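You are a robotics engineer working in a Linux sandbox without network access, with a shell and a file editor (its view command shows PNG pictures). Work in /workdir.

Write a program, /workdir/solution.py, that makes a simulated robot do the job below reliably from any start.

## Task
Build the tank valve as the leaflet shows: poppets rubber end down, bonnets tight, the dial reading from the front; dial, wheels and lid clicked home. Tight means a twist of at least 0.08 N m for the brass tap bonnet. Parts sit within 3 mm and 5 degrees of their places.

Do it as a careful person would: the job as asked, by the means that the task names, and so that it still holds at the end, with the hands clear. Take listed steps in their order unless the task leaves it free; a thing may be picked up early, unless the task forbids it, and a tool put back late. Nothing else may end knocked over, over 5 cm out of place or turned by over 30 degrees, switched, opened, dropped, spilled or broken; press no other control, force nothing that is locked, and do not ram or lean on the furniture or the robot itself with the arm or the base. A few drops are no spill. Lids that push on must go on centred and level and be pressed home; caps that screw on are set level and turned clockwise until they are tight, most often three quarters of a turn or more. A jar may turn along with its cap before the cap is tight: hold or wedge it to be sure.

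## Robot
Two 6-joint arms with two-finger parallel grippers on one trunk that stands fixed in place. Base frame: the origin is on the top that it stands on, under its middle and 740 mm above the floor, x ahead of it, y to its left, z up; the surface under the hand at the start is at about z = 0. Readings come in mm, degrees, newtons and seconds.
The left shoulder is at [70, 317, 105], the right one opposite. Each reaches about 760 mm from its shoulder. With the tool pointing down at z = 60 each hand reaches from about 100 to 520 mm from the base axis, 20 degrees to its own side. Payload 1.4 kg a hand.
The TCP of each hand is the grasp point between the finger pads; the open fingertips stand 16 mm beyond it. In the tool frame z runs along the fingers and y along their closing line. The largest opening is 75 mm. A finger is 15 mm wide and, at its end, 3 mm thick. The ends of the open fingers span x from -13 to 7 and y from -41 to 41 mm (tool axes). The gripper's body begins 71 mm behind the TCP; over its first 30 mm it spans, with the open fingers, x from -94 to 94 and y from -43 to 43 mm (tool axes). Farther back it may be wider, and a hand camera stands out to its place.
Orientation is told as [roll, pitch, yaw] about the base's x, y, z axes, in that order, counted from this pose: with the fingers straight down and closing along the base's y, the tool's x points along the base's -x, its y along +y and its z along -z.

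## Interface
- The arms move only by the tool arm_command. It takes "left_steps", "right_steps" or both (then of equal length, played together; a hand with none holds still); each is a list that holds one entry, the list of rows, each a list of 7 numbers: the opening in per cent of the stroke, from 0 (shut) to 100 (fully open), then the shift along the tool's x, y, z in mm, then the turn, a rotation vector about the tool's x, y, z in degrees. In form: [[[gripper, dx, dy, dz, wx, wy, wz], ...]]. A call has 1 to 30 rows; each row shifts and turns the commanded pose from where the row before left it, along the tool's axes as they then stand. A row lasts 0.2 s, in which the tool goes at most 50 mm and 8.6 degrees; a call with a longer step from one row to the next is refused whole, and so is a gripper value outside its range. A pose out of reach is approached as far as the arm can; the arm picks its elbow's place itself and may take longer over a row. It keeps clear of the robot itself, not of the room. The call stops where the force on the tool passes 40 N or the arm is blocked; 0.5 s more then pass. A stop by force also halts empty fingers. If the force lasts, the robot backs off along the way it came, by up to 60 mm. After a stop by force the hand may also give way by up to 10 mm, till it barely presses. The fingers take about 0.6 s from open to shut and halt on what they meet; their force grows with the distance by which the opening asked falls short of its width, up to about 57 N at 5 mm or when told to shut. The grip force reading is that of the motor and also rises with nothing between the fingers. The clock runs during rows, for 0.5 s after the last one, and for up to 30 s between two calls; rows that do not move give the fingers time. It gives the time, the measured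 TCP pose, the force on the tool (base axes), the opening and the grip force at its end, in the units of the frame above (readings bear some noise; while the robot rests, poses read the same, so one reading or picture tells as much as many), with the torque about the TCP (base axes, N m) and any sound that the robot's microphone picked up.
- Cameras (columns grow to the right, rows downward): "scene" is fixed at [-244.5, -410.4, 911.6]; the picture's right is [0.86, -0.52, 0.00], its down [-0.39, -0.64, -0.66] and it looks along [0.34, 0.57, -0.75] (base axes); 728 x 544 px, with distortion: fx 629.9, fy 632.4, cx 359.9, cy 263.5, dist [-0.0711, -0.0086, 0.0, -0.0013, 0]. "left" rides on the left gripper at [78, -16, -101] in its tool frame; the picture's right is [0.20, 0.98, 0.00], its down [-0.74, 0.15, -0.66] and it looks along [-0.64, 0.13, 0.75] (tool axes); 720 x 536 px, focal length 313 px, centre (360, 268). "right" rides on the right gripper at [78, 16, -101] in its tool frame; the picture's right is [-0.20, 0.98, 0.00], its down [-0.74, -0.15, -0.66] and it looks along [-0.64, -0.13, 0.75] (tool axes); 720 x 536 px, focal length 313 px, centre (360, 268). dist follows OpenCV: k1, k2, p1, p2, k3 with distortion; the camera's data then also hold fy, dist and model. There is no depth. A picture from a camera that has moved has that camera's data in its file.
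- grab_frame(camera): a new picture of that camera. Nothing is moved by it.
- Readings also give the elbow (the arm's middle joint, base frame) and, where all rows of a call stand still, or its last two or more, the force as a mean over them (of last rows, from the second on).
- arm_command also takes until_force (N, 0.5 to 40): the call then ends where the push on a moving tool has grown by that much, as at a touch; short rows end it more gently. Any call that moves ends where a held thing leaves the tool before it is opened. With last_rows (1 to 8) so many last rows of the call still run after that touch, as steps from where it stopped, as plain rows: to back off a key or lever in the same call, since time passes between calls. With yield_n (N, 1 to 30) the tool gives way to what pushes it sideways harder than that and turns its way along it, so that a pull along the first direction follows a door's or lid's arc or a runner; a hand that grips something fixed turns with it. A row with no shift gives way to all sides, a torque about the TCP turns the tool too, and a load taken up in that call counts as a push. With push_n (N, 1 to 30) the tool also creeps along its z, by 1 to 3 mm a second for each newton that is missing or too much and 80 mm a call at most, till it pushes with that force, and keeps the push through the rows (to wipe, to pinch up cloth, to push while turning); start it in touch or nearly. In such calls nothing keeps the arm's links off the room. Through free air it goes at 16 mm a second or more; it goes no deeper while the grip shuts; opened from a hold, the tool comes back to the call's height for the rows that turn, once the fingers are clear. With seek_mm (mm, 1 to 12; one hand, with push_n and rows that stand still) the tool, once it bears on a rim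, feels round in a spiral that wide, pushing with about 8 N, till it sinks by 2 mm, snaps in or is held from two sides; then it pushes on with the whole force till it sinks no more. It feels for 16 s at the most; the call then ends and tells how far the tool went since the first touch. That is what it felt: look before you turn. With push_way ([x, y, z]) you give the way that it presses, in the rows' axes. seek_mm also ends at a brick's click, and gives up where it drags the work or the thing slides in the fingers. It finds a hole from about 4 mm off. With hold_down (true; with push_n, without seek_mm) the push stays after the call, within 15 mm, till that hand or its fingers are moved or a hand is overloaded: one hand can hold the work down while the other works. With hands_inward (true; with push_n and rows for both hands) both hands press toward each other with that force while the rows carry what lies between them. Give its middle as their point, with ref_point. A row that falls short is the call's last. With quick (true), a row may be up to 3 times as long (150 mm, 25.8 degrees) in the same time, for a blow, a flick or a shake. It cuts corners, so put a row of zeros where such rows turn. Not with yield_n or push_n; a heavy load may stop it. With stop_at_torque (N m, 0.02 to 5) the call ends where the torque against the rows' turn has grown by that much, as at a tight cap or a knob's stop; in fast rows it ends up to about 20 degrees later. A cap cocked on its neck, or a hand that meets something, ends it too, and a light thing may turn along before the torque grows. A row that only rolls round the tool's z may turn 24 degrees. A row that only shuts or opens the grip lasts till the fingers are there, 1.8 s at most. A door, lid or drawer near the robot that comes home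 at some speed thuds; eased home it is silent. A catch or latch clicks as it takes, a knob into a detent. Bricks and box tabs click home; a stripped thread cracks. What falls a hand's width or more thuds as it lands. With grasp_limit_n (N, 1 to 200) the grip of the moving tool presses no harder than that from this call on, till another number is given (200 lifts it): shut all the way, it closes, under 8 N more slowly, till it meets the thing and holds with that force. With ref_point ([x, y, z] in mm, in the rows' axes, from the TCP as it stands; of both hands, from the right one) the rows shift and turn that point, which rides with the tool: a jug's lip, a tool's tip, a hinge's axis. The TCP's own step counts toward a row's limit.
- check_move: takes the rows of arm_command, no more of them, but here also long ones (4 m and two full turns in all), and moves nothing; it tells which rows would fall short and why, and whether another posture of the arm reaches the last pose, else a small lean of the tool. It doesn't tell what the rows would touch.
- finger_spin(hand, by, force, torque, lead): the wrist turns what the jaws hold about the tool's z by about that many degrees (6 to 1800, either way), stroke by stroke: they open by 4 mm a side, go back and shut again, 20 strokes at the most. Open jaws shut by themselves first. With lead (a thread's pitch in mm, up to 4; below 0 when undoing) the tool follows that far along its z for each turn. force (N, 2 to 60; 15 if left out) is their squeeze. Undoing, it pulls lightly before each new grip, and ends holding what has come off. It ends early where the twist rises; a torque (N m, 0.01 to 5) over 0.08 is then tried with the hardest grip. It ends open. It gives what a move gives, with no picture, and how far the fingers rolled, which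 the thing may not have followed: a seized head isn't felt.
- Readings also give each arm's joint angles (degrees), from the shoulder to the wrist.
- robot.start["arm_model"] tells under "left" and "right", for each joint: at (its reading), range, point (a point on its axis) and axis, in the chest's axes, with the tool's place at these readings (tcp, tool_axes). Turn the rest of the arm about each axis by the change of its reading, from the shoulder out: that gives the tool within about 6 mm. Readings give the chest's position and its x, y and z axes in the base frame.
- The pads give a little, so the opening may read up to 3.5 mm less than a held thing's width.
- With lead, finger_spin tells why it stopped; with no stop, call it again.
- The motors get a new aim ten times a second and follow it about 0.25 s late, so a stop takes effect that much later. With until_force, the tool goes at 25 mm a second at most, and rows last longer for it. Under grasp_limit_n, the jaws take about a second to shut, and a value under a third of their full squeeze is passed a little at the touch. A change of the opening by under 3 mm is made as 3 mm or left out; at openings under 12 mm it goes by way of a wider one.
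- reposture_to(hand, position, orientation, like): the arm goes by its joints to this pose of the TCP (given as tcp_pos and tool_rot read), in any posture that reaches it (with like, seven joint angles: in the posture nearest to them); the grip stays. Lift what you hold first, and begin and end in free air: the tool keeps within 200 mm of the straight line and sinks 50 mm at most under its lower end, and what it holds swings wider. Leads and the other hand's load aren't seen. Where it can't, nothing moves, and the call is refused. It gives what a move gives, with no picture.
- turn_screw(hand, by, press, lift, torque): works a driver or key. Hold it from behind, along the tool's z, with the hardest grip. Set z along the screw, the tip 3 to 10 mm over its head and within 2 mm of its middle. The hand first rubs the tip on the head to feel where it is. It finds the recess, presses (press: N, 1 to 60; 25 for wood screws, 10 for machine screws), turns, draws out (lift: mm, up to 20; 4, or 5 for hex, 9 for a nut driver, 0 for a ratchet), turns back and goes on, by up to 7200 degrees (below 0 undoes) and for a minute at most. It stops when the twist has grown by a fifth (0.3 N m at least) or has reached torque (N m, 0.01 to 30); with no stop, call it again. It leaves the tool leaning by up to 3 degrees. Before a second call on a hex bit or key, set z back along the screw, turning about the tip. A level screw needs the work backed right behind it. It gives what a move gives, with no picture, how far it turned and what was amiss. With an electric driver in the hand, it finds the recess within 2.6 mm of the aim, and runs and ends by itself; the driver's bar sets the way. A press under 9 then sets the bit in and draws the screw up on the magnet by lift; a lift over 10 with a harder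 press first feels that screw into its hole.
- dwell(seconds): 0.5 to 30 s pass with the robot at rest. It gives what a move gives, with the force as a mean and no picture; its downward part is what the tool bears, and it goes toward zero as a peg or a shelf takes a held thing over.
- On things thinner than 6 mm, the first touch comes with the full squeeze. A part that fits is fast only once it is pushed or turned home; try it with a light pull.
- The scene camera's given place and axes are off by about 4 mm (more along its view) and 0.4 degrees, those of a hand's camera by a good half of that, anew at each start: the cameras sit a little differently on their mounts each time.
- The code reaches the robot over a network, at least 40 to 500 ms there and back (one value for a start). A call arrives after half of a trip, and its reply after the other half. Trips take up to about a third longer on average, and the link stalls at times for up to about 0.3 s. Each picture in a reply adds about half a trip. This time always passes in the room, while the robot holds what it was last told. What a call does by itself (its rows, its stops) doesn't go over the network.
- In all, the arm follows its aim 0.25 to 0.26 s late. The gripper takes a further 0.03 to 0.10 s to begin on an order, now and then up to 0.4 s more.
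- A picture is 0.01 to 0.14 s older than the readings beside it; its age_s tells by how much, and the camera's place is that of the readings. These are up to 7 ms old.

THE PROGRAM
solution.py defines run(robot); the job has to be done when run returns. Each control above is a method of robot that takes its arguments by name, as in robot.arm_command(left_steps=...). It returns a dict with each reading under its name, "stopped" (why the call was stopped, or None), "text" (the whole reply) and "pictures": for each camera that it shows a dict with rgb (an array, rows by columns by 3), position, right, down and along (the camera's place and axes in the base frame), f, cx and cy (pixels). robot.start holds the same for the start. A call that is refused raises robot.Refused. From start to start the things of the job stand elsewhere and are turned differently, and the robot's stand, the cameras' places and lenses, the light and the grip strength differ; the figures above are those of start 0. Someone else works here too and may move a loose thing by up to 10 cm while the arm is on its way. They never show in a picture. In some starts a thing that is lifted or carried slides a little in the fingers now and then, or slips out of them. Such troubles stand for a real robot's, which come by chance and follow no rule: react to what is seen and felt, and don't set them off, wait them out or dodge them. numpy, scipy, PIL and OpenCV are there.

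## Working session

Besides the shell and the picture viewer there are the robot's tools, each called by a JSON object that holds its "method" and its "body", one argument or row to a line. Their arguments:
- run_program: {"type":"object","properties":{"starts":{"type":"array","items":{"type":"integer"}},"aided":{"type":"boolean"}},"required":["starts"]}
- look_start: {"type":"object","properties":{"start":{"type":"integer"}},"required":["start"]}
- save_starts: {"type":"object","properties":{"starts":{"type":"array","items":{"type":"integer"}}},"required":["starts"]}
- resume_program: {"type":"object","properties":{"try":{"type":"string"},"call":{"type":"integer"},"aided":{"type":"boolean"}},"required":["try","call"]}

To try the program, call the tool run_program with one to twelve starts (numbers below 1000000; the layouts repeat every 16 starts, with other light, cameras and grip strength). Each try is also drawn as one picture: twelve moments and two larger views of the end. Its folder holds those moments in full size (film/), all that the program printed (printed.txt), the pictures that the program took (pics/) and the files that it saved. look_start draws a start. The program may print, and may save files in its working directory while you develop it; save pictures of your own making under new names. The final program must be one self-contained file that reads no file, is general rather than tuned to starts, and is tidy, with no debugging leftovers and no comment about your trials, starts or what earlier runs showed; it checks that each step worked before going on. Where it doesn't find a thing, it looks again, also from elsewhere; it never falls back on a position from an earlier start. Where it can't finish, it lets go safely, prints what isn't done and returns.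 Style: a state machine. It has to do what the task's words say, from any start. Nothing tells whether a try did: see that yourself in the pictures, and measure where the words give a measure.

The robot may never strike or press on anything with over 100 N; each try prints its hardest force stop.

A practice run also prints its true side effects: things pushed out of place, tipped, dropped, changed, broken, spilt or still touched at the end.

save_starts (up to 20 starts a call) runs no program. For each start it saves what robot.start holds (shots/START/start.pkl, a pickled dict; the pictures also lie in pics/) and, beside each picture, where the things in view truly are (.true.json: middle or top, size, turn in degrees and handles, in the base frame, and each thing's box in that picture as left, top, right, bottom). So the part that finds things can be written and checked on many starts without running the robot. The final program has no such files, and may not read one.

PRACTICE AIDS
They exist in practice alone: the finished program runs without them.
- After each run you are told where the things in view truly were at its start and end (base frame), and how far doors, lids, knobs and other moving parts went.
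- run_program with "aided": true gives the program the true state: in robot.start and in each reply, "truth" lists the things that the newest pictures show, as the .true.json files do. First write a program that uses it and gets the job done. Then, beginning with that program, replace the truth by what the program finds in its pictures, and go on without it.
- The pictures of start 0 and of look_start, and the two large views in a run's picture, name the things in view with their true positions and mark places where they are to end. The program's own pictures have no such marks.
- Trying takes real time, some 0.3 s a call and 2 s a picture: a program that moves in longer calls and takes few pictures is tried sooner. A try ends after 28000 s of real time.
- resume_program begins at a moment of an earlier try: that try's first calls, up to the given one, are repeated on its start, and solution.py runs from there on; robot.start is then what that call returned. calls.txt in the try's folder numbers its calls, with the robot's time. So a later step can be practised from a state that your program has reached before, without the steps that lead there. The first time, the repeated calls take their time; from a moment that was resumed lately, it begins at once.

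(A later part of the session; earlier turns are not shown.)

```bash
cd /workdir && cat src/c_parts.py src/d_vision.py
```

```text
# --------------------------------------------------------------------------------------
# The valve and its parts. A part's frame has its origin under its middle as it stands.
# The valve's x points from its front to its back, its y to the left.
# --------------------------------------------------------------------------------------

TANK_TOP, WELL_TOP, TAP_TOP, HOUSING_HEIGHT = 40.0, 73.0, 77.0, 76.0
WELL = (-22.0, 0.0)
LEFT_TAP, RIGHT_TAP = (14.0, 27.0), (14.0, -27.0)
WALL_MIDDLE = 66.7      # of the housing, from its centre
POPPET_HOLES, POPPET_HOLE_FLOOR = (-20.0, 20.0), 10.0


@dataclass(eq=False)
class Grip:
    spot: np.ndarray    # the tool's axes at the middle of the pinch, in the part's frame
    bite: float         # how far the fingertips reach beyond the spot
    width: float
    cost: float

    @property
    def tool(self):
        return self.spot @ pose((0, 0, self.bite - FINGERTIP))


def pinches(spot, width, yaws=(0, 90, 180, 270), bites=(4.0,), lean=60, cost=0.0, roll=0):
    """Grips at a spot, turned about the part's z and tilted about their closing line."""
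    return [Grip(pose(spot, rot_x(roll) @ rot_z(yaw) @ rot_y(tilt) @ DOWNWARD), bite, width,
                 cost + 3 * rank + min(abs(tilt), 60) ** 2 / 400)
            for yaw in yaws for tilt in np.arange(-lean, lean + 1, 7.5) for rank, bite in enumerate(bites)]


def lying(shape, rotation):
    """The pose of a turned shape that touches the bench, with its middle over the origin."""
    x, y, _ = rotation @ shape.middle
    return pose((-x, -y, -(shape.corners @ rotation[2]).min()), rotation)


ON_SIDE, UPSIDE_DOWN = rot_y(90), rot_y(180)


@dataclass(eq=False)
class Kind:
    name: str
    paint: str
    shape: Shape
    period: float = 360.0       # its outline repeats after this turn about its z; 0 if it is round
    grips: list = field(default_factory=list)
    tumbles: tuple = ()         # how else than upright it can lie on the bench
    squeeze: float = 30.0
    two_ended: bool = False     # whether it is the same upside down

    def __post_init__(self):
        self.rests = [np.eye(4)] + [lying(self.shape, rotation) for rotation in self.tumbles]
        self.end_over_end = pose(UP * 2 * self.shape.middle[2], UPSIDE_DOWN)
        self.turns = np.array([flat(0, 0, 0, yaw) for yaw in np.arange(0, 360, self.period or 15)])
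        if self.two_ended:
            self.turns = np.vstack([self.turns, self.turns @ self.end_over_end])


@dataclass(eq=False)
class Thing:
    kind: Kind
    pose: np.ndarray
    seated: bool = False
    doubt: float = 0.0      # how far it may be from that pose

    @property
    def middle(self):
        return carry(self.pose, self.kind.shape.middle)

    @property
    def upright(self):
        return self.pose[2, 2] > 0.85

    @property
    def turns(self):
        """The changes of its frame that make no difference. An upright dial shows which way it faces."""
        return self.kind.turns[:1] if self.kind is DIAL and self.upright else self.kind.turns


VALVE = Kind("valve", "red", Shape(
    [bar(100.6, 1.7, 19.6, drawn="low high"), bar(100.5, 19.6, 36.75, top=95.9, drawn="high"),
     bar(88, 30, TANK_TOP, drawn=""), box(-50, 50, -50, 50, TANK_TOP, 44.8, drawn="low high"),
     Solid(square(50, 44.8), square(47.5, 48), drawn="high"),
     bar(44, 48, 61), bar(16.9, 61, WELL_TOP, *WELL)]
    + [bar(12.4, 61, TAP_TOP, *tap) for tap in (LEFT_TAP, RIGHT_TAP)]
    + [box(25, 42, y - 6, y + 6, 63, 75, drawn="") for _, y in (LEFT_TAP, RIGHT_TAP)]
    + [bar(4.1, 48, 51.2, x, y, drawn="high") for x in (-39, 39) for y in (-39, 39)]
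    + [box(-16, 16, -126, 126, 0, 10, drawn="")],
    [closed(circle(10.1, WELL_TOP, *WELL))]
    + [closed(circle(8.1, TAP_TOP, *tap)) for tap in (LEFT_TAP, RIGHT_TAP)]))

LEAFLET = Kind("leaflet", "white", Shape(
    [Solid(rectangle(-96, 96, -210, 210, 0), rectangle(38, 40, -210, 210, 265), drawn="")],
    [closed(np.array([(-96, -210, 0), (-96, 210, 0), (38, 210, 265), (38, -210, 265)], float))]
    + [np.array([(-96, y, 0), (96, y, 0)], float) for y in (-210, 210)]))

STAND = Kind("robot's stand", "black", Shape(
    [bar(60, 0, 110), bar(32, 110, 560), bar(120, 560, 760, 20)]
    + [solid for y in (-300, 300) for solid in (box(26, 100, y - 101, y + 101, 0, 6), bar(45, 6, 125, 65, y))]))

BLOCK = Kind("drilled block", "brown", Shape(
    [box(-39.8, 39.8, -25.85, 25.85, 0.2, 21.85)], [closed(circle(7, 21.85, x)) for x in POPPET_HOLES]), 180)

POPPET = Kind("poppet", "steel", Shape(
    [bar(5.85, 0.5, 2, drawn="low", paint="black"), bar(5.9, 2, 26.75, paint="mirror"),
     bar(5.9, 26.75, 27.65, top=5, drawn="high")]),
    0, pinches((0, 0, 22), 12, bites=(4, 1), lean=150) + pinches((0, 0, 25), 12, bites=(4, 1), lean=150, cost=2)
    + pinches((0, 0, 6), 12, bites=(4, 1), lean=180, cost=8), (ON_SIDE, UPSIDE_DOWN), 20)

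BONNET = Kind("bonnet", "brass", Shape(
    [bar(7.8, 0.7, 6.65, drawn="low sides"),
     Solid(ring(12.6, 6.65, corners=6, phase=30), ring(12.6, 18.2, corners=6, phase=30)),
     bar(10.1, 18.2, 21, drawn="high"), bar(4.6, 21, 30.6, drawn="low sides", paint="mirror"),
     bar(4.6, 30.6, 31.7, top=3.8, drawn="high", paint="steel")]),
    60, pinches((0, 0, 13.5), 22, range(30, 360, 60)) + pinches((0, 0, 13), 25, (0, 180), (4, 1), 180, 10),
    (ON_SIDE,))

ROTOR = Kind("rotor", "black", Shape(
    [bar(9.15, 0.1, 0.95, top=10, drawn="low"), bar(10, 0.95, 19.05), bar(10, 19.05, 19.9, top=9.15, drawn="high"),
     bar(3, 0, 20, drawn="low high", paint="gleam")]),
    0, pinches((0, 0, 15), 20, bites=(4, 1), lean=120), (ON_SIDE,), 20, two_ended=True)

DIAL = Kind("dial", "black", Shape(
    [bar(17.7, 0.1, 13.4, drawn="low sides"), bar(17.7, 13.4, 14.9, top=16.2, drawn="high"),
     bar(16, 14, 14.95, drawn="", paint="white")], [closed(circle(10.2, 0.1))]),
    0, pinches((0, 0, 9), 36, range(0, 360, 15), (4, 1)) + pinches((0, 0, 9), 36, (0, 180), (4, 1), 150)
    + pinches((0, 0, 4), 36, (0, 180), (5, 3), 180, 4), (ON_SIDE, UPSIDE_DOWN))

WHEEL_SHAPE = Shape(
    [bar(15.75, 5.8, 14.3, drawn=""), bar(15.75, 14.3, 15.8, top=14.4, drawn=""), bar(9.2, 0.2, 5.8)],
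    [closed(fluted(radius, z, 1.15, 15)) for radius, z in ((17, 5.8), (17, 14.3), (15.6, 15.85))]
    + [closed(circle(5.05, 0.2))])
RED_WHEEL, GREEN_WHEEL = (
    Kind(colour + " wheel", colour, WHEEL_SHAPE, 30, pinches((0, 0, 11), 33, bites=(4, 1), lean=150)
         + pinches((0, 0, 6), 33, (0, 180), (5, 3), 180, 6), (ON_SIDE, UPSIDE_DOWN)) for colour in ("red", "green"))


def housing_shape(outer=68.3, inner=65.3, top=75.3, floor=2.7, hole=50.6, slot=15.65, sill=37.3):
    solids = []
    for frame in (flat(0, 0), flat(0, 0, 0, 180)):
        solids += [solid.moved(frame) for solid in (
            box(inner, outer, -outer, outer, 0, top, ""), box(-slot, slot, inner, outer, 0, sill, ""),
            box(-outer, -slot, inner, outer, 0, top, ""), box(slot, outer, inner, outer, 0, top, ""),
            box(hole, inner, -inner, inner, 0, floor, ""), box(-inner, inner, hole, inner, 0, floor, ""))]
    lines = [closed(square(*loop)) for loop in ((outer, 0), (inner, floor), (hole, floor), (hole, 0))]
    for half, bottom in ((outer, 0), (inner, floor)):
        rim = [(-half, top), (-slot, top), (-slot, sill), (slot, sill), (slot, top), (half, top)]
        for side in (-half, half):
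            lines += [np.array([(x, side, z) for x, z in leg]) for leg in zip(rim, rim[1:])]
            lines += [np.array([(side, -half, top), (side, half, top)])]
            lines += [np.array([(x, side, bottom), (x, side, top)]) for x in (-half, half)]
    return Shape(solids, lines)


HOUSING = Kind("housing", "yellow", housing_shape(), 180, [
    grip for side in (-WALL_MIDDLE, WALL_MIDDLE) for grip in
    pinches((side, 0, 60), 3, (90, 270), (8,))
    + pinches((-38, side, 60), 3, (0, 180), (8,), cost=4) + pinches((38, side, 60), 3, (0, 180), (8,), cost=4)],
    squeeze=57)


def stub_shape(faces=(-16.25, -13, -9.5, -6.2), half=19.9, web=15, top=37.7, end=15.25):
    """A plate with a groove round it, and a tube that points along x."""
    axis = pose((0, 0, 20), rot_y(90))
    solids = [box(*faces[:2], -half, half, 0, top, ""), box(*faces[1:3], -web, web, 4, top, ""),
              box(*faces[2:], -half, half, 0, top, ""), bar(12.8, faces[3], end, drawn="high sides").moved(axis),
              box(faces[3], 5.8, -3, 3, 0, 7.6)]
    side = [(faces[0], half), (faces[1], half), (faces[1], web), (faces[2], web), (faces[2], half), (faces[3], half)]
    rim = closed(np.array([(x, y, top) for x, y in side] + [(x, -y, top) for x, y in side[::-1]]))
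    lines = [rim[i:i + 2] for i in range(len(rim) - 1)]
    lines += [np.array([(x, y, 0), (x, y, top)]) for x in faces for y in (-half, half)]
    lines += [np.array([(x, -half, 0), (x, half, 0)]) for x in faces[::3]]
    return Shape(solids, lines + [carry(axis, closed(circle(9.7, x))) for x in (faces[0], end)])


STUB = Kind("hose stub", "black", stub_shape(), 360,
            pinches((-11.2, 0, 31.5), 40, (0, 180), lean=120) + pinches((-11.2, 0, 19), 40, (0, 180), (5, 2), 180, 6)
            + pinches((-0.5, 0, 30), 31.5, (90, 270), (5,), cost=3) + pinches((4, 0, 20), 26, (0, 180), (5,), 180, 5)
            + pinches((-0.5, 0, 22), 31.5, (90, 270), (4,), 180, 6)
            + pinches((-11.2, 0, 19), 38, (0, 180), (0, -8), 180, 8, roll=90),
            (ON_SIDE @ rot_z(180), ON_SIDE @ rot_z(71.7), ON_SIDE @ rot_z(-71.7), rot_y(167.3), ON_SIDE))

LID = Kind("lid", "yellow", Shape(
    [box(-68.2, 68.2, -68.2, 68.2, 6, 10.4, "high", "clear"), box(-64, 64, -64, 64, 0, 6, "", "clear"),
     bar(18.1, 9, 26.9, drawn="")]
    + [box(63.3, 68, -68, 68, 9, 10.3, "", "steel").moved(flat(0, 0, 0, yaw)) for yaw in range(0, 360, 90)],
    [closed(line) for line in (square(63.05, 10.4), fluted(19, 9.3, 0.75, 15), fluted(19, 24.85, 0.75, 15),
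                               fluted(17, 27, 0.75, 15))]),
    90, pinches((0, 0, 20), 37, range(0, 360, 30), (5, 2)), squeeze=57)

LOOSE_THINGS = {HOUSING: 1, LID: 1, BLOCK: 1, DIAL: 1, RED_WHEEL: 1, GREEN_WHEEL: 1,
                BONNET: 2, STUB: 2, ROTOR: 1, POPPET: 2}


@dataclass(eq=False)
class Step:
    """One part's way into its place. Heights are those of the part's origin over the bench."""
    title: str
    kind: Kind
    place: tuple        # in the valve's frame
    clear: float        # from this height it goes straight down
    mouth: float        # here it meets what it goes into
    release: float      # down to here the fingers lead it
    home: float
    base: Kind = VALVE  # what it is lined up with
    yaw: float = 0.0
    press: float = 0.0  # the force that clicks it home

    def seat(self, base, height, like=None):
        """A pose straight over the place, given the pose of the base; as far as may be, turned like another."""
        seat = base @ flat(*self.place, height - TANK_TOP * (self.base is HOUSING), self.yaw)
        if like is None or self.kind is DIAL:
            return seat
        yaw = yaw_of(inverse(seat) @ like)
        return seat @ flat(0, 0, 0, yaw - wrap(yaw, self.kind.period) if self.kind.period >= 90 else yaw)


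HOUSING_TOP = TANK_TOP + HOUSING_HEIGHT
SIDES = (("left", LEFT_TAP, 1), ("right", RIGHT_TAP, -1))
LEAFLET_STEPS = (
    [Step(name + " poppet", POPPET, tap, 100, TAP_TOP, 62, 62) for name, tap, _ in SIDES]
    + [Step(name + " bonnet", BONNET, tap, 110, 90, TAP_TOP, 72) for name, tap, _ in SIDES]
    + [Step("rotor", ROTOR, WELL, 103, WELL_TOP, 65, 61.7),
       Step("dial", DIAL, WELL, 108, 82, 75.5, 74.3, press=30),
       Step("red wheel", RED_WHEEL, LEFT_TAP, 122, 104, 95, 93, press=30),
       Step("green wheel", GREEN_WHEEL, RIGHT_TAP, 122, 104, 95, 93, press=30),
       Step("housing", HOUSING, (0, 0), 122, 48, TANK_TOP, TANK_TOP)]
    + [Step(name + " hose stub", STUB, (0, sign * (WALL_MIDDLE + 11.25)), 132, HOUSING_TOP, 82, 78,
            HOUSING, 90 * sign) for name, _, sign in SIDES]
    + [Step("lid", LID, (0, 0), 134, HOUSING_TOP, 111, 109.3, HOUSING, press=30)])

# --------------------------------------------------------------------------------------
# Pictures, and fitting a shape's edges to them.
# --------------------------------------------------------------------------------------

class View:
    """A picture with its lens, the camera's pose, and the things that block the sight."""

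    def __init__(self, picture):
        self.rgb = np.asarray(picture["rgb"])
        self.image = cv2.GaussianBlur(self.rgb.astype(np.float32), (0, 0), 0.6)
        self.focal = np.array([picture["f"], picture.get("fy", picture["f"])], float)
        self.centre = np.array([picture["cx"], picture["cy"]], float)
        self.bend = np.asarray(picture.get("dist", np.zeros(5)), float)
        left, _, right = np.linalg.svd(np.c_[picture["right"], picture["down"], picture["along"]])
        self.camera = pose(picture["position"], left @ right)
        self.joints = None      # of the arm that took it
        self.hand = []          # what blocks the sight: (shape, pose in the camera's frame, margin)
        self.screens = []       # the same for things on the bench
        self.maps = {}
        self.tones = None       # its colours as against those of the bench

    def pixels(self, points):
        """Where points given in the camera's frame fall."""
        plane = points[..., :2] / np.maximum(points[..., 2:], 1.0)
        if self.bend.any():
            k1, k2, p1, p2, k3 = self.bend
            x, y = plane[..., 0], plane[..., 1]
            r2 = np.minimum(x * x + y * y, 1.5)
            gain = 1 + r2 * (k1 + r2 * (k2 + r2 * k3))
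            plane = np.stack([x * gain + 2 * p1 * x * y + p2 * (r2 + 2 * x * x),
                              y * gain + p1 * (r2 + 2 * y * y) + 2 * p2 * x * y], axis=-1)
        return plane * self.focal + self.centre

    def project(self, points):
        return self.pixels(carry(inverse(self.camera), points))

    def rays(self, pixels):
        matrix = np.array([[self.focal[0], 0, self.centre[0]],
                           [0, self.focal[1], self.centre[1]], [0, 0, 1]])
        plane = cv2.undistortPoints(np.reshape(pixels, (-1, 1, 2)).astype(float), matrix, self.bend)
        return np.c_[plane[:, 0], np.ones(len(plane))] @ self.camera[:3, :3].T

    def on_level(self, pixels, height):
        """Where the pixels' rays meet the level plane at a height."""
        rays, eye = self.rays(pixels), self.camera[:3, 3]
        return eye + rays * (height - eye[2]) / np.minimum(rays[:, 2:], -1e-3)

    def inside(self, pixels, border=3):
        size = np.array(self.rgb.shape[1::-1])
        return ((pixels >= border) & (pixels <= size - 1 - border)).all(axis=-1)

    def shows(self, points):
        """Which points, given in the camera's frame, are in the picture and not blocked."""
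        clear = self.inside(self.pixels(points)) & (points[:, 2] > 20)
        for shape, frame, margin in self.hand + self.screens:
            local = inverse(frame)
            clear[clear] = ~shape.hides(carry(local, points[clear]), local[:3, 3], margin)
        return clear

    def sample(self, pixels, image=None):
        image = self.image if image is None else image
        grid = pixels.reshape(len(pixels), -1, 2).astype(np.float32)
        values = cv2.remap(image, grid, None, cv2.INTER_LINEAR, borderMode=cv2.BORDER_REPLICATE)
        return values.reshape(pixels.shape[:-1] + image.shape[2:])

    def outline(self, shape, placed, gap=3.0):
        """The edge points of a shape (placed in the camera's frame), their pixels and normals."""
        eye = inverse(placed)[:3, 3]
        scale = norm(eye - shape.middle) / self.focal[0]
        points, directions = shape.edges(eye, gap * scale)
        seen = self.shows(carry(placed, points))
        points, directions = points[seen], directions[seen]
        pixels = self.pixels(carry(placed, points))
        along = self.pixels(carry(placed, points + 0.1 * scale * directions)) - pixels
        keep = np.linalg.norm(along, axis=1) > 0.03
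        return points[keep], pixels[keep], unit(along[keep]) @ np.array([[0, 1], [-1, 0]])

    def nearest_edges(self, pixels, normals, reach):
        """How far along each normal the likeliest edge lies, and its contrast."""
        offsets = np.arange(-reach - 1.5, reach + 1.6, 0.5)
        sideways = normals @ np.array([[0, 1], [-1, 0]])
        grid = (pixels[:, None, None] + offsets[:, None, None] * normals[:, None, None]
                + np.array([-1.4, 0, 1.4])[:, None] * sideways[:, None, None])
        profile = self.sample(grid).mean(axis=2)
        slope = np.linalg.norm(profile[:, 2:] - profile[:, :-2], axis=2)
        contrast = slope / np.sqrt(profile[:, 1:-1].mean(axis=2) + 15)
        before, here, after = slope[:, :-2], slope[:, 1:-1], slope[:, 2:]
        offsets, contrast = offsets[2:-2], contrast[:, 1:-1]
        merit = np.where((here >= before) & (here > after), contrast, 0)
        merit = np.minimum(merit, 3.0) * np.exp(-0.5 * (offsets / (0.7 * reach)) ** 2)
        best = (np.arange(len(pixels)), merit.argmax(axis=1))
        bend = np.minimum(before[best] - 2 * here[best] + after[best], -1e-6)
        fine = np.clip(0.25 * (before[best] - after[best]) / bend, -0.25, 0.25)
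        return offsets[best[1]] + fine, np.where(merit[best] > 0, contrast[best], 0)


@dataclass
class Fit:
    pose: np.ndarray
    quality: float              # share of the outline that has an edge on it
    points: int
    information: np.ndarray     # about a step in the shape's own frame, from the edges alone


def fit_shape(shape, start, views, slack, reaches=(8, 5, 3, 2, 1.5), gap=3.0, expected=None):
    """Move a shape from a first pose until its edges lie on those in the pictures.

    slack: how far the pose may be from the expected one (or else from the first one), as six
    numbers in the shape's frame or as their covariance. reaches: in pixels, one for each round.
    """
    slack = np.asarray(slack, float)
    prior = np.diag(slack ** -2.0) if slack.ndim == 1 else np.linalg.inv(slack)
    current, expected = start, first_of(expected, start)
    for reach in reaches:
        slopes, misses, contrasts = [], [], []
        for view in views:
            placed = inverse(view.camera) @ current
            points, pixels, normals = view.outline(shape, placed, gap)
            if len(points) < 4:
                continue
            miss, contrast = view.nearest_edges(pixels, normals, reach)
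            slopes.append(np.stack([
                np.sum((view.pixels(carry(placed @ from_step(step), points)) - pixels) * normals, 1)
                for step in 0.01 * np.eye(6)], axis=1) / 0.01)
            misses.append(miss)
            contrasts.append(contrast)
        if sum(map(len, misses)) < 12:
            return Fit(start, 0.0, 0, np.zeros((6, 6)))
        slope, miss, contrast = np.vstack(slopes), np.concatenate(misses), np.concatenate(contrasts)
        trust = np.clip((contrast - 0.2) / 0.8, 0, 1) / 0.9 ** 2
        step, away = np.zeros(6), to_step(inverse(expected) @ current)
        for width in np.linspace(1.0, 0.3, 6) * reach:
            weight = trust / (1 + ((miss - slope @ step) / width) ** 2) ** 2
            information = slope.T @ (slope * weight[:, None])
            step = np.linalg.solve(information + prior, slope.T @ (weight * miss) - prior @ away)
        current = current @ from_step(step)
    on_edge = np.clip((contrast - 0.2) / 0.4, 0, 1) * np.exp(-0.5 * ((miss - slope @ step) / 0.8) ** 2)
    return Fit(current, float(on_edge.mean()), len(miss), information)


def edge_maps(view, spread):
    """For eight directions of the normal: how clear an edge lies near each pixel."""
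    if spread not in view.maps:
        image = cv2.GaussianBlur(view.image, (0, 0), 0.7)
        scale = 1 / np.sqrt(image.mean(axis=2) + 15)
        dx, dy = (cv2.Sobel(image, cv2.CV_32F, *order, scale=0.125) for order in ((1, 0), (0, 1)))
        xx, xy, yy = (np.sum(a * b, axis=2) * scale ** 2 for a, b in ((dx, dx), (dx, dy), (dy, dy)))
        strength = np.clip((np.sqrt(xx + yy) - 0.12) / 0.6, 0, 1)
        kernel = cv2.getStructuringElement(cv2.MORPH_ELLIPSE, (2 * spread + 1,) * 2)
        maps = []
        for angle in np.arange(8) * np.pi / 8:
            c, s = math.cos(angle), math.sin(angle)
            share = (c * c * xx + 2 * c * s * xy + s * s * yy) / (xx + yy + 1e-9)
            plain = cv2.dilate((strength * share ** 3).astype(np.float32), kernel)
            maps.append(cv2.GaussianBlur(plain, (0, 0), 0.5 * spread + 0.3))
        view.maps[spread] = np.array(maps)
    return view.maps[spread]


def search_shape(view, shape, poses, shifts, keep=3, spread=2):
    """Try a shape at the poses, each with every shift, and return the best few as (score, pose)."""
    maps, to_camera, found = edge_maps(view, spread), inverse(view.camera), []
    height, width = maps.shape[1:]
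    moves = shifts @ to_camera[:3, :3].T
    for start in poses:
        points, _, normals = view.outline(shape, to_camera @ start, gap=5.0)
        if len(points) < 10:
            continue
        thin = slice(None, None, 1 + len(points) // 200)
        points, normals = points[thin], normals[thin]
        bins = np.round(np.arctan2(normals[:, 1], normals[:, 0]) * 8 / np.pi).astype(int) % 8
        pixels = np.round(view.pixels(carry(to_camera @ start, points) + moves[:, None])).astype(int)
        scores = maps[bins, np.clip(pixels[..., 1], 0, height - 1),
                      np.clip(pixels[..., 0], 0, width - 1)].mean(axis=1)
        found.append((float(scores.max()), shifted(start, shifts[scores.argmax()])))
    return sorted(found, key=lambda item: -item[0])[:keep]


def level_shifts(reach, step, heights=(0.0,)):
    span = np.arange(-(reach // step), reach // step + 1) * step
    return np.array([(x, y, z) for x in span for y in span for z in heights
                     if math.hypot(x, y) <= reach + 1e-6], float)
```

```bash
cd /workdir && cat src/e_robot.py src/f_arm.py
```

```text
# --------------------------------------------------------------------------------------
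# The robot's build. side is +1 for the right arm and -1 for the left one. Joint angles are
# rows of six; most functions take many rows at once.
# --------------------------------------------------------------------------------------

JOINT_LOW = np.array([-148.0, -88, 17, -88, 2, -118])
JOINT_HIGH = np.array([173.0, 118, 175, 88, 178, 118])
HOME = np.array([0.0, 25, 73, 82, 90, 0])
UPPER_ARM, FOREARM, FOREARM_RISE, WRIST_LINK = 264.0, 245.0, 60.0, 74.0
SHOULDER = np.array([20.0, 0.0, 105.0])
WRIST_TO_TOOL = pose(rotation=rot_y(90)) @ pose((44.0, 0.0, 166.3))
STROKE = 75.0

# Sections of a finger: z in the tool's frame, x of its back edge, and its thickness.
FINGER = np.array([(16, -7, 3), (-12, -28, 8), (-35, -52, 17), (-55, -75, 25.5), (-71, -92, 26)])
FINGER_FRONT = 6.5
# The edges of the right hand's shut fingers that its camera sees: outer outline, inner back edge.
FINGER_EDGES = {
    -1: ([(6.28, -2.64, 13.12), (6.31, -6.54, -11.27), (6.37, -22.6, -50.12), (5.44, -23.43, -68.53)],
         [(-6.78, 0.66, 14.82), (-50.16, -2.11, -33.59)]),
    1: ([(5.59, 3.99, 12.46), (6.43, 8.01, -13.4), (6.26, 25.44, -54.92), (6.3, 25.35, -62.9)],
        [(1.79, -0.97, 11.15), (-65.59, 3.54, -44.4)])}


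def hinges(axis, angles):
    """Poses that turn about one of the axes."""
    angles = np.radians(angles)
    frames = np.tile(np.eye(4), (len(angles), 1, 1))
    i, j = (axis + 1) % 3, (axis + 2) % 3
    frames[:, i, i] = frames[:, j, j] = np.cos(angles)
    frames[:, j, i] = np.sin(angles)
    frames[:, i, j] = -frames[:, j, i]
    return frames


def foot(side):
    return pose((60.0, -300.0 * side, 0.0))


def links(side, joints):
    """The poses of upper arm, forearm, wrist link, roll motor and tool."""
    q = np.atleast_2d(joints).T
    upper = foot(side) @ hinges(2, side * q[0]) @ pose(SHOULDER) @ hinges(1, q[1])
    fore = upper @ pose((0, 0, UPPER_ARM)) @ hinges(1, q[2] - 90)
    wrist = fore @ pose((FOREARM, 0, FOREARM_RISE)) @ hinges(1, q[3])
    motor = wrist @ pose((WRIST_LINK, 0, 0)) @ hinges(2, side * (90 - q[4]))
    return upper, fore, wrist, motor, motor @ hinges(0, side * q[5]) @ WRIST_TO_TOOL


def solve_joints(side, tools):
    """The joint angles that give the tool's poses; NaN where the arm is too short."""
    wrist = inverse(foot(side)) @ np.reshape(tools, (-1, 4, 4)) @ inverse(WRIST_TO_TOOL)
    swing = np.degrees(np.arctan2(wrist[:, 1, 3], wrist[:, 0, 3]))
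    m = pose(-SHOULDER) @ hinges(2, -swing) @ wrist
    pitch = np.arctan2(-m[:, 2, 0], m[:, 0, 0])
    out, up = m[:, 0, 3] - WRIST_LINK * np.cos(pitch), m[:, 2, 3] + WRIST_LINK * np.sin(pitch)
    span, lower = np.hypot(out, up), math.hypot(FOREARM, FOREARM_RISE)
    with np.errstate(invalid="ignore"):
        lean = np.arctan2(out, up) - np.arccos((UPPER_ARM ** 2 + span ** 2 - lower ** 2)
                                               / (2 * UPPER_ARM * span))
        bend = math.atan2(FOREARM_RISE, FOREARM) + np.arccos(
            (span ** 2 - UPPER_ARM ** 2 - lower ** 2) / (2 * UPPER_ARM * lower))
    sway, roll = np.arcsin(np.clip(m[:, 1, 0], -1, 1)), np.arctan2(-m[:, 1, 2], m[:, 1, 1])
    return np.c_[side * swing, np.degrees(np.c_[lean, bend, pitch + np.pi / 2 - lean - bend,
                                                np.pi / 2 - side * sway, side * roll])]


def sag(joints):
    """By how much the joints give under the arm's weight, beyond what their motors tell."""
    q = np.radians(np.atleast_2d(joints).T)
    pitch, none = q[1] + q[2] + q[3] - np.pi / 2, np.zeros_like(q[0])
    return np.c_[none, 0.3 * np.sin(q[1]), none, 0.56 * np.cos(pitch),
                 0.53 * np.sin(pitch) * np.cos(q[4]), none]


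def joint_room(joints):
    """How far the joints are from their nearest limit."""
    return np.nan_to_num(np.minimum(joints - JOINT_LOW, JOINT_HIGH - joints).min(axis=-1), nan=-90)


def camera_mount(side):
    along, right = unit([-0.6435, -0.1325 * side, 0.754]), np.array([-0.2035 * side, 0.979, 0])
    right = unit(right - along * (along @ right))
    return pose((78, 16 * side, -101), np.c_[right, np.cross(along, right), along])


def finger_edges(side, width):
    lines = [(np.array(line) + (0, sign * width / 2, 0)) * (1, side, 1)
             for sign, pair in FINGER_EDGES.items() for line in pair]
    legs = [line[i:i + 2] for line in lines for i in range(len(line) - 1)]
    return Shape([box(-1, 1, -1, 1, -21, -20, drawn="")], legs)


@functools.lru_cache(maxsize=None)
def gripper_shape(width):
    """What the gripper hides from its camera."""
    solids = [box(-92, 12, -66, 66, -101, -71)]
    for sign in (-1, 1):
        cuts = [rectangle(back, FINGER_FRONT, sign * width / 2, sign * (width / 2 + thickness), z)
                for z, back, thickness in FINGER]
        solids += [Solid(*pair) for pair in zip(cuts, cuts[1:])]
    return Shape(solids)


@functools.lru_cache(maxsize=None)
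def gripper_balls(side, width):
    """Balls (x, y, z, radius) that fill the gripper, in the tool's frame."""
    balls = []
    for z in (14.5, 8, 1, -7, -15, -25, -37, -52, -66):
        back, thickness = (np.interp(-z, -FINGER[:, 0], FINGER[:, k]) for k in (1, 2))
        radius = thickness / 2
        count = math.ceil((FINGER_FRONT - back - thickness) / max(5, 1.3 * radius)) + 1
        balls += [(x, sign * (width / 2 + radius), z, radius) for sign in (-1, 1)
                  for x in np.linspace(back + radius, FINGER_FRONT - radius, count)]
    balls += [(-87, y, -60, 7) for y in np.linspace(-43, 43, 7)]
    balls += [(x, y, -86, 16) for x in (-78, -55, -30, -6) for y in (-30, 0, 30)]
    balls += [(-44, 0, z, 33) for z in (-115, -145, -170)]
    balls += [(x, 0.2 * x * side, -109, 6) for x in (0, 15, 30, 45, 60)]
    cube = [(x, y, z) for x in (-6, 6) for y in (-6, 6) for z in (-18, -6)]
    balls += [(*point, 8) for point in carry(camera_mount(side), cube)]
    return np.array(balls, float)


LINK_BALLS = [np.array(balls, float) for balls in (
    [(0, 0, z, 45) for z in range(0, 265, 53)],
    [(x, 0, FOREARM_RISE, 38) for x in range(20, 246, 45)],
    [(35, 0, 0, 36), (WRIST_LINK, 0, 68, 42)],
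    [(0, 0, 0, 36)])]


def place_balls(frames, balls):
    """The balls carried by each of the frames: an array of frames by balls by four."""
    centres = balls[:, :3] @ frames[:, :3, :3].transpose(0, 2, 1) + frames[:, None, :3, 3]
    return np.concatenate([centres, np.broadcast_to(balls[:, 3:], centres.shape[:2] + (1,))], axis=2)


# --------------------------------------------------------------------------------------
# One arm: its calls to the robot, and the errors of its readings.
# --------------------------------------------------------------------------------------

class Setback(Exception):
    """A step did not go as planned."""


@dataclass
class Load:
    thing: Thing
    grip: Grip
    pose: np.ndarray    # in the tool's frame
    taken: np.ndarray   # the same when it was taken
    width: float        # what the opening read then

    @property
    def pinch(self):
        return pose((0, 0, FINGERTIP - self.grip.bite))

    @property
    def slide(self):
        """How far it has shifted and turned at the pinch since it was taken."""
        step = to_step(inverse(self.pinch) @ self.pose @ inverse(self.taken) @ self.pinch)
        return norm(step[:3]), norm(step[3:])


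class Arm:
    """Poses are true ones unless they are called readings. joints are what the motors tell."""

    def __init__(self, robot, name):
        self.robot, self.name = robot, name
        self.side = 1 if name == "right" else -1
        self.clicked = False    # whether a click was heard since this was last cleared
        self.note(robot.start)
        self.opening = STROKE
        self.offsets, self.mount, self.stand = np.zeros(6), camera_mount(self.side), np.eye(4)
        self.sightings = []     # of the valve: joints, the camera in the valve's frame, weights
        self.tcp_seen = None    # in the camera's frame
        self.load = None

    def note(self, reply):
        rotation = Rotation.from_euler("xyz", reply[self.name + "_tool_rot"], degrees=True)
        self.reading = pose(reply[self.name + "_tcp_pos"], rotation.as_matrix() @ DOWNWARD)
        self.joints = np.delete(np.array(reply[self.name + "_joint angles"], float), 2)
        finer = solve_joints(self.side, self.reading)[0]
        if np.abs(finer - self.joints).max() < 1:
            self.joints = finer
        self.width = float(reply[self.name + "_grip_width"])
        self.force = np.array(reply[self.name + "_contact_force"], float)
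        self.told = reply.get("text", "")
        self.clicked |= "snap" in self.told or "click" in self.told

    def frames(self, joints):
        joints = joints + self.offsets
        return [self.stand @ frame for frame in links(self.side, joints + sag(joints))]

    def joints_for(self, tools):
        joints = solve_joints(self.side, inverse(self.stand) @ np.asarray(tools))
        return joints - sag(joints) - self.offsets

    @property
    def tool(self):
        return self.frames(self.joints)[-1][0]

    @property
    def camera(self):
        return self.tool @ self.mount

    @property
    def slipped(self):
        return self.width < self.load.width - max(2.0, 0.2 * self.load.width)

    def look(self):
        view = View(self.robot.grab_frame(camera=self.name)["pictures"][self.name])
        view.camera, view.joints = self.camera, self.joints
        if self.load:
            self.load.thing.pose = self.tool @ self.load.pose
        view.hand = [(gripper_shape(round(self.width)), inverse(self.mount), 1.5)]
        return view

    # Calibration ----------------------------------------------------------------------

    def find_fingers(self):
        """See where the camera sits on the hand, from the outline of the open fingers."""
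        view, nominal = self.look(), camera_mount(self.side)
        view.camera, view.hand = nominal, []
        shape = finger_edges(self.side, self.width)
        depths = [pose(nominal[:3, 2] * depth) for depth in range(-9, 10, 2)]
        (_, start), = search_shape(view, shape, depths, level_shifts(6, 0.6) @ nominal[:3, :3].T, 1)
        fit = fit_shape(shape, start, [view], [5, 5, 5, .1, .1, .1], (4, 3, 2, 1.5))
        if fit.quality > 0.55:
            self.tcp_seen = carry(inverse(nominal), fit.pose[:3, 3])
        return self.tcp_seen is not None

    def assume(self, errors, tilt):
        """Take on errors of the joints' zeros, the camera's mount and the foot. The foot's shift
        is told by the error that it leaves at the home pose, where the readings are about true."""
        self.offsets, self.mount = errors[:6], camera_mount(self.side) @ from_step(errors[6:12])
        self.stand = pose(rotation=turn(np.r_[tilt + errors[15:17], 0]))
        home = links(self.side, HOME)[-1][0, :3, 3] + errors[12:15]
        self.stand = shifted(self.stand, home - self.frames(HOME)[-1][0, :3, 3])

    def misses(self, valve):
        """What the arm's errors leave unexplained of all that its camera saw, in spreads."""
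        found = [] if self.tcp_seen is None else (inverse(self.mount)[:3, 3] - self.tcp_seen) / 0.25
        if not self.sightings:
            return found
        joints, seen, weights = map(np.array, zip(*self.sightings))
        off = seen @ np.linalg.inv(self.frames(joints)[-1] @ self.mount) @ valve
        steps = np.c_[off[:, :3, 3], Rotation.from_matrix(off[:, :3, :3]).as_rotvec(degrees=True)]
        return np.r_[found, np.einsum("nij,nj->ni", weights, steps).ravel()]

    # Moves ----------------------------------------------------------------------------

    def send(self, readings, **options):
        """Command the poses, one a row. Returns why the robot stopped early, if it did."""
        rows = [[100 * self.opening / STROKE] + to_step(inverse(before) @ after).round(3).tolist()
                for before, after in zip([self.reading] + readings, readings)]
        for part in np.array_split(rows, math.ceil(len(rows) / 30)):
            reply = self.robot.arm_command(**{self.name + "_steps": [part.tolist()]}, **options)
            self.note(reply)
            if reply["stopped"]:
                break
        if self.load and self.slipped:
            raise Setback(f"the {self.load.thing.kind.name} has slipped out of the fingers")
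        return reply["stopped"]

    def follow(self, waypoints):
        """Go through rows of joint angles, evenly in between, and ease in and out."""
        path = joint_path([self.joints, *waypoints], 1.0)
        tools = links(self.side, path)[-1]
        turns = np.einsum("nij,nij->n", tools[1:, :3, :3], tools[:-1, :3, :3])
        effort = np.maximum(np.linalg.norm(np.diff(tools[:, :3, 3], axis=0), axis=1) / 40,
                            np.degrees(np.arccos(np.clip((turns - 1) / 2, -1, 1))) / 7.5)
        effort = np.r_[0, np.cumsum(effort + 1e-6)] * (1.6 if self.load else 1.0)
        paces = np.r_[0.4, 0.7, np.ones(max(0, math.ceil(effort[-1] - 1.9))), 0.55, 0.25]
        marks = np.cumsum(paces) / paces.sum() * effort[-1]
        rows = np.stack([np.interp(marks, effort, column) for column in path.T], axis=1)
        return self.send(list(links(self.side, rows)[-1]))

    def reaches(self, tool):
        return joint_room(self.joints_for(tool))[0] > 0

    def glide(self, tool, pace=15.0, **options):
        """Go straight to a pose, by so many mm a row."""
        if not self.reaches(tool):
            raise Setback(f"the {self.name} arm cannot reach that pose")
        step = to_step(inverse(self.reading) @ links(self.side, self.joints_for(tool))[-1][0])
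        count = max(1, math.ceil(max(norm(step[:3]) / pace, norm(step[3:]) / 5)))
        return self.send([self.reading @ from_step(step * k / count) for k in range(1, count + 1)],
                         **options)

    def settle(self, tool, point, within, tries=5):
        """Correct the hand's pose until a point of it is where it would be with the tool at that pose."""
        for _ in range(tries):
            if norm((carry(tool, point) - carry(self.tool, point)) * (1, 1, 0.3)) < within:
                break
            self.glide(tool)

    def short_of(self, tool):
        """How far the fingertips are from where they would be with the tool at a pose."""
        return norm(carry(tool, UP * FINGERTIP) - carry(self.tool, UP * FINGERTIP))

    def lower(self):
        """Go straight down until the hand bears on something, as far as the arm reaches."""
        while self.reaches(raised(self.tool, -20)) and self.tool[2, 3] > 0:
            height = self.tool[2, 3]
            if self.glide(raised(self.tool, -20), 4, until_force=8) or self.tool[2, 3] > height - 5:
                break

    def rise(self, height, pace=8.0):
        """Go straight up, as far as the arm reaches."""
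        while height > 3 and not self.reaches(raised(self.tool, height)):
            height -= 3
        if height > 3:
            self.glide(raised(self.tool, height), pace)

    def set_fingers(self, opening, **options):
        self.opening = float(np.clip(opening, 0, STROKE))
        return self.send([self.reading] * 3, **options)

    def relax(self):
        """Give way to the force on the hand, so that it does not spring when it lets go."""
        for _ in range(3):
            if norm(self.force) > 4.5:
                self.glide(shifted(self.tool, self.force / 2.5), 3)

    def press(self, force):
        """Press straight down with a force and ease off again."""
        self.glide(raised(self.tool, -10 - force * 0.7), 2.5, until_force=force)
        self.relax()

    def spin(self, angle, torque, lead):
        """Screw down what is between the fingers. Returns whether the torque was reached."""
        self.note(self.robot.finger_spin(hand=self.name, by=angle, force=20, torque=torque, lead=lead))
        self.opening = self.width
        return "rose to the torque" in self.told


class Calibration:
    """The errors of both arms and the valve's place, as all sights of the valve show them."""

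    ARM_SPREAD = [1.5, 1.5, 1.5, 4, 3, 4, 2, 2, 4, .3, .3, .3, 1.5, 1.5, 1.5, .25, .25]
    SPREAD = np.array([12, 12, 1.5, 1, 1.2] + 2 * ARM_SPREAD)      # valve, tilt, arms

    def __init__(self, arms, valve):
        self.arms, self.valve, self.first_pose = arms, valve, valve.pose
        self.errors = np.zeros(len(self.SPREAD))

    def misses(self, errors):
        self.valve.pose = self.first_pose @ flat(errors[0], errors[1], 0, errors[2])
        for arm, own in zip(self.arms, errors[5:].reshape(2, -1)):
            arm.assume(own, errors[3:5])
        return np.concatenate([errors / self.SPREAD] + [arm.misses(self.valve.pose) for arm in self.arms])

    def add(self, arm, view, fit):
        spread = np.linalg.inv(fit.information + 1e-4 * np.eye(6)) + np.diag([.2] * 3 + [.01] * 3)
        arm.sightings.append((view.joints, inverse(fit.pose) @ view.camera,
                              np.linalg.cholesky(np.linalg.inv(spread)).T))
        self.errors = least_squares(self.misses, self.errors, loss="soft_l1", f_scale=2.0,
                                    x_scale=self.SPREAD, ftol=1e-3).x
        self.misses(self.errors)


def joint_path(waypoints, spacing):
    """Rows of joint angles along straight legs, at most a spacing apart."""
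    legs = [np.linspace(a, b, math.ceil(np.abs(b - a).max() / spacing) + 1)[1:]
            for a, b in zip(waypoints, waypoints[1:])]
    return np.vstack([waypoints[0], *legs, waypoints[-1]])
```

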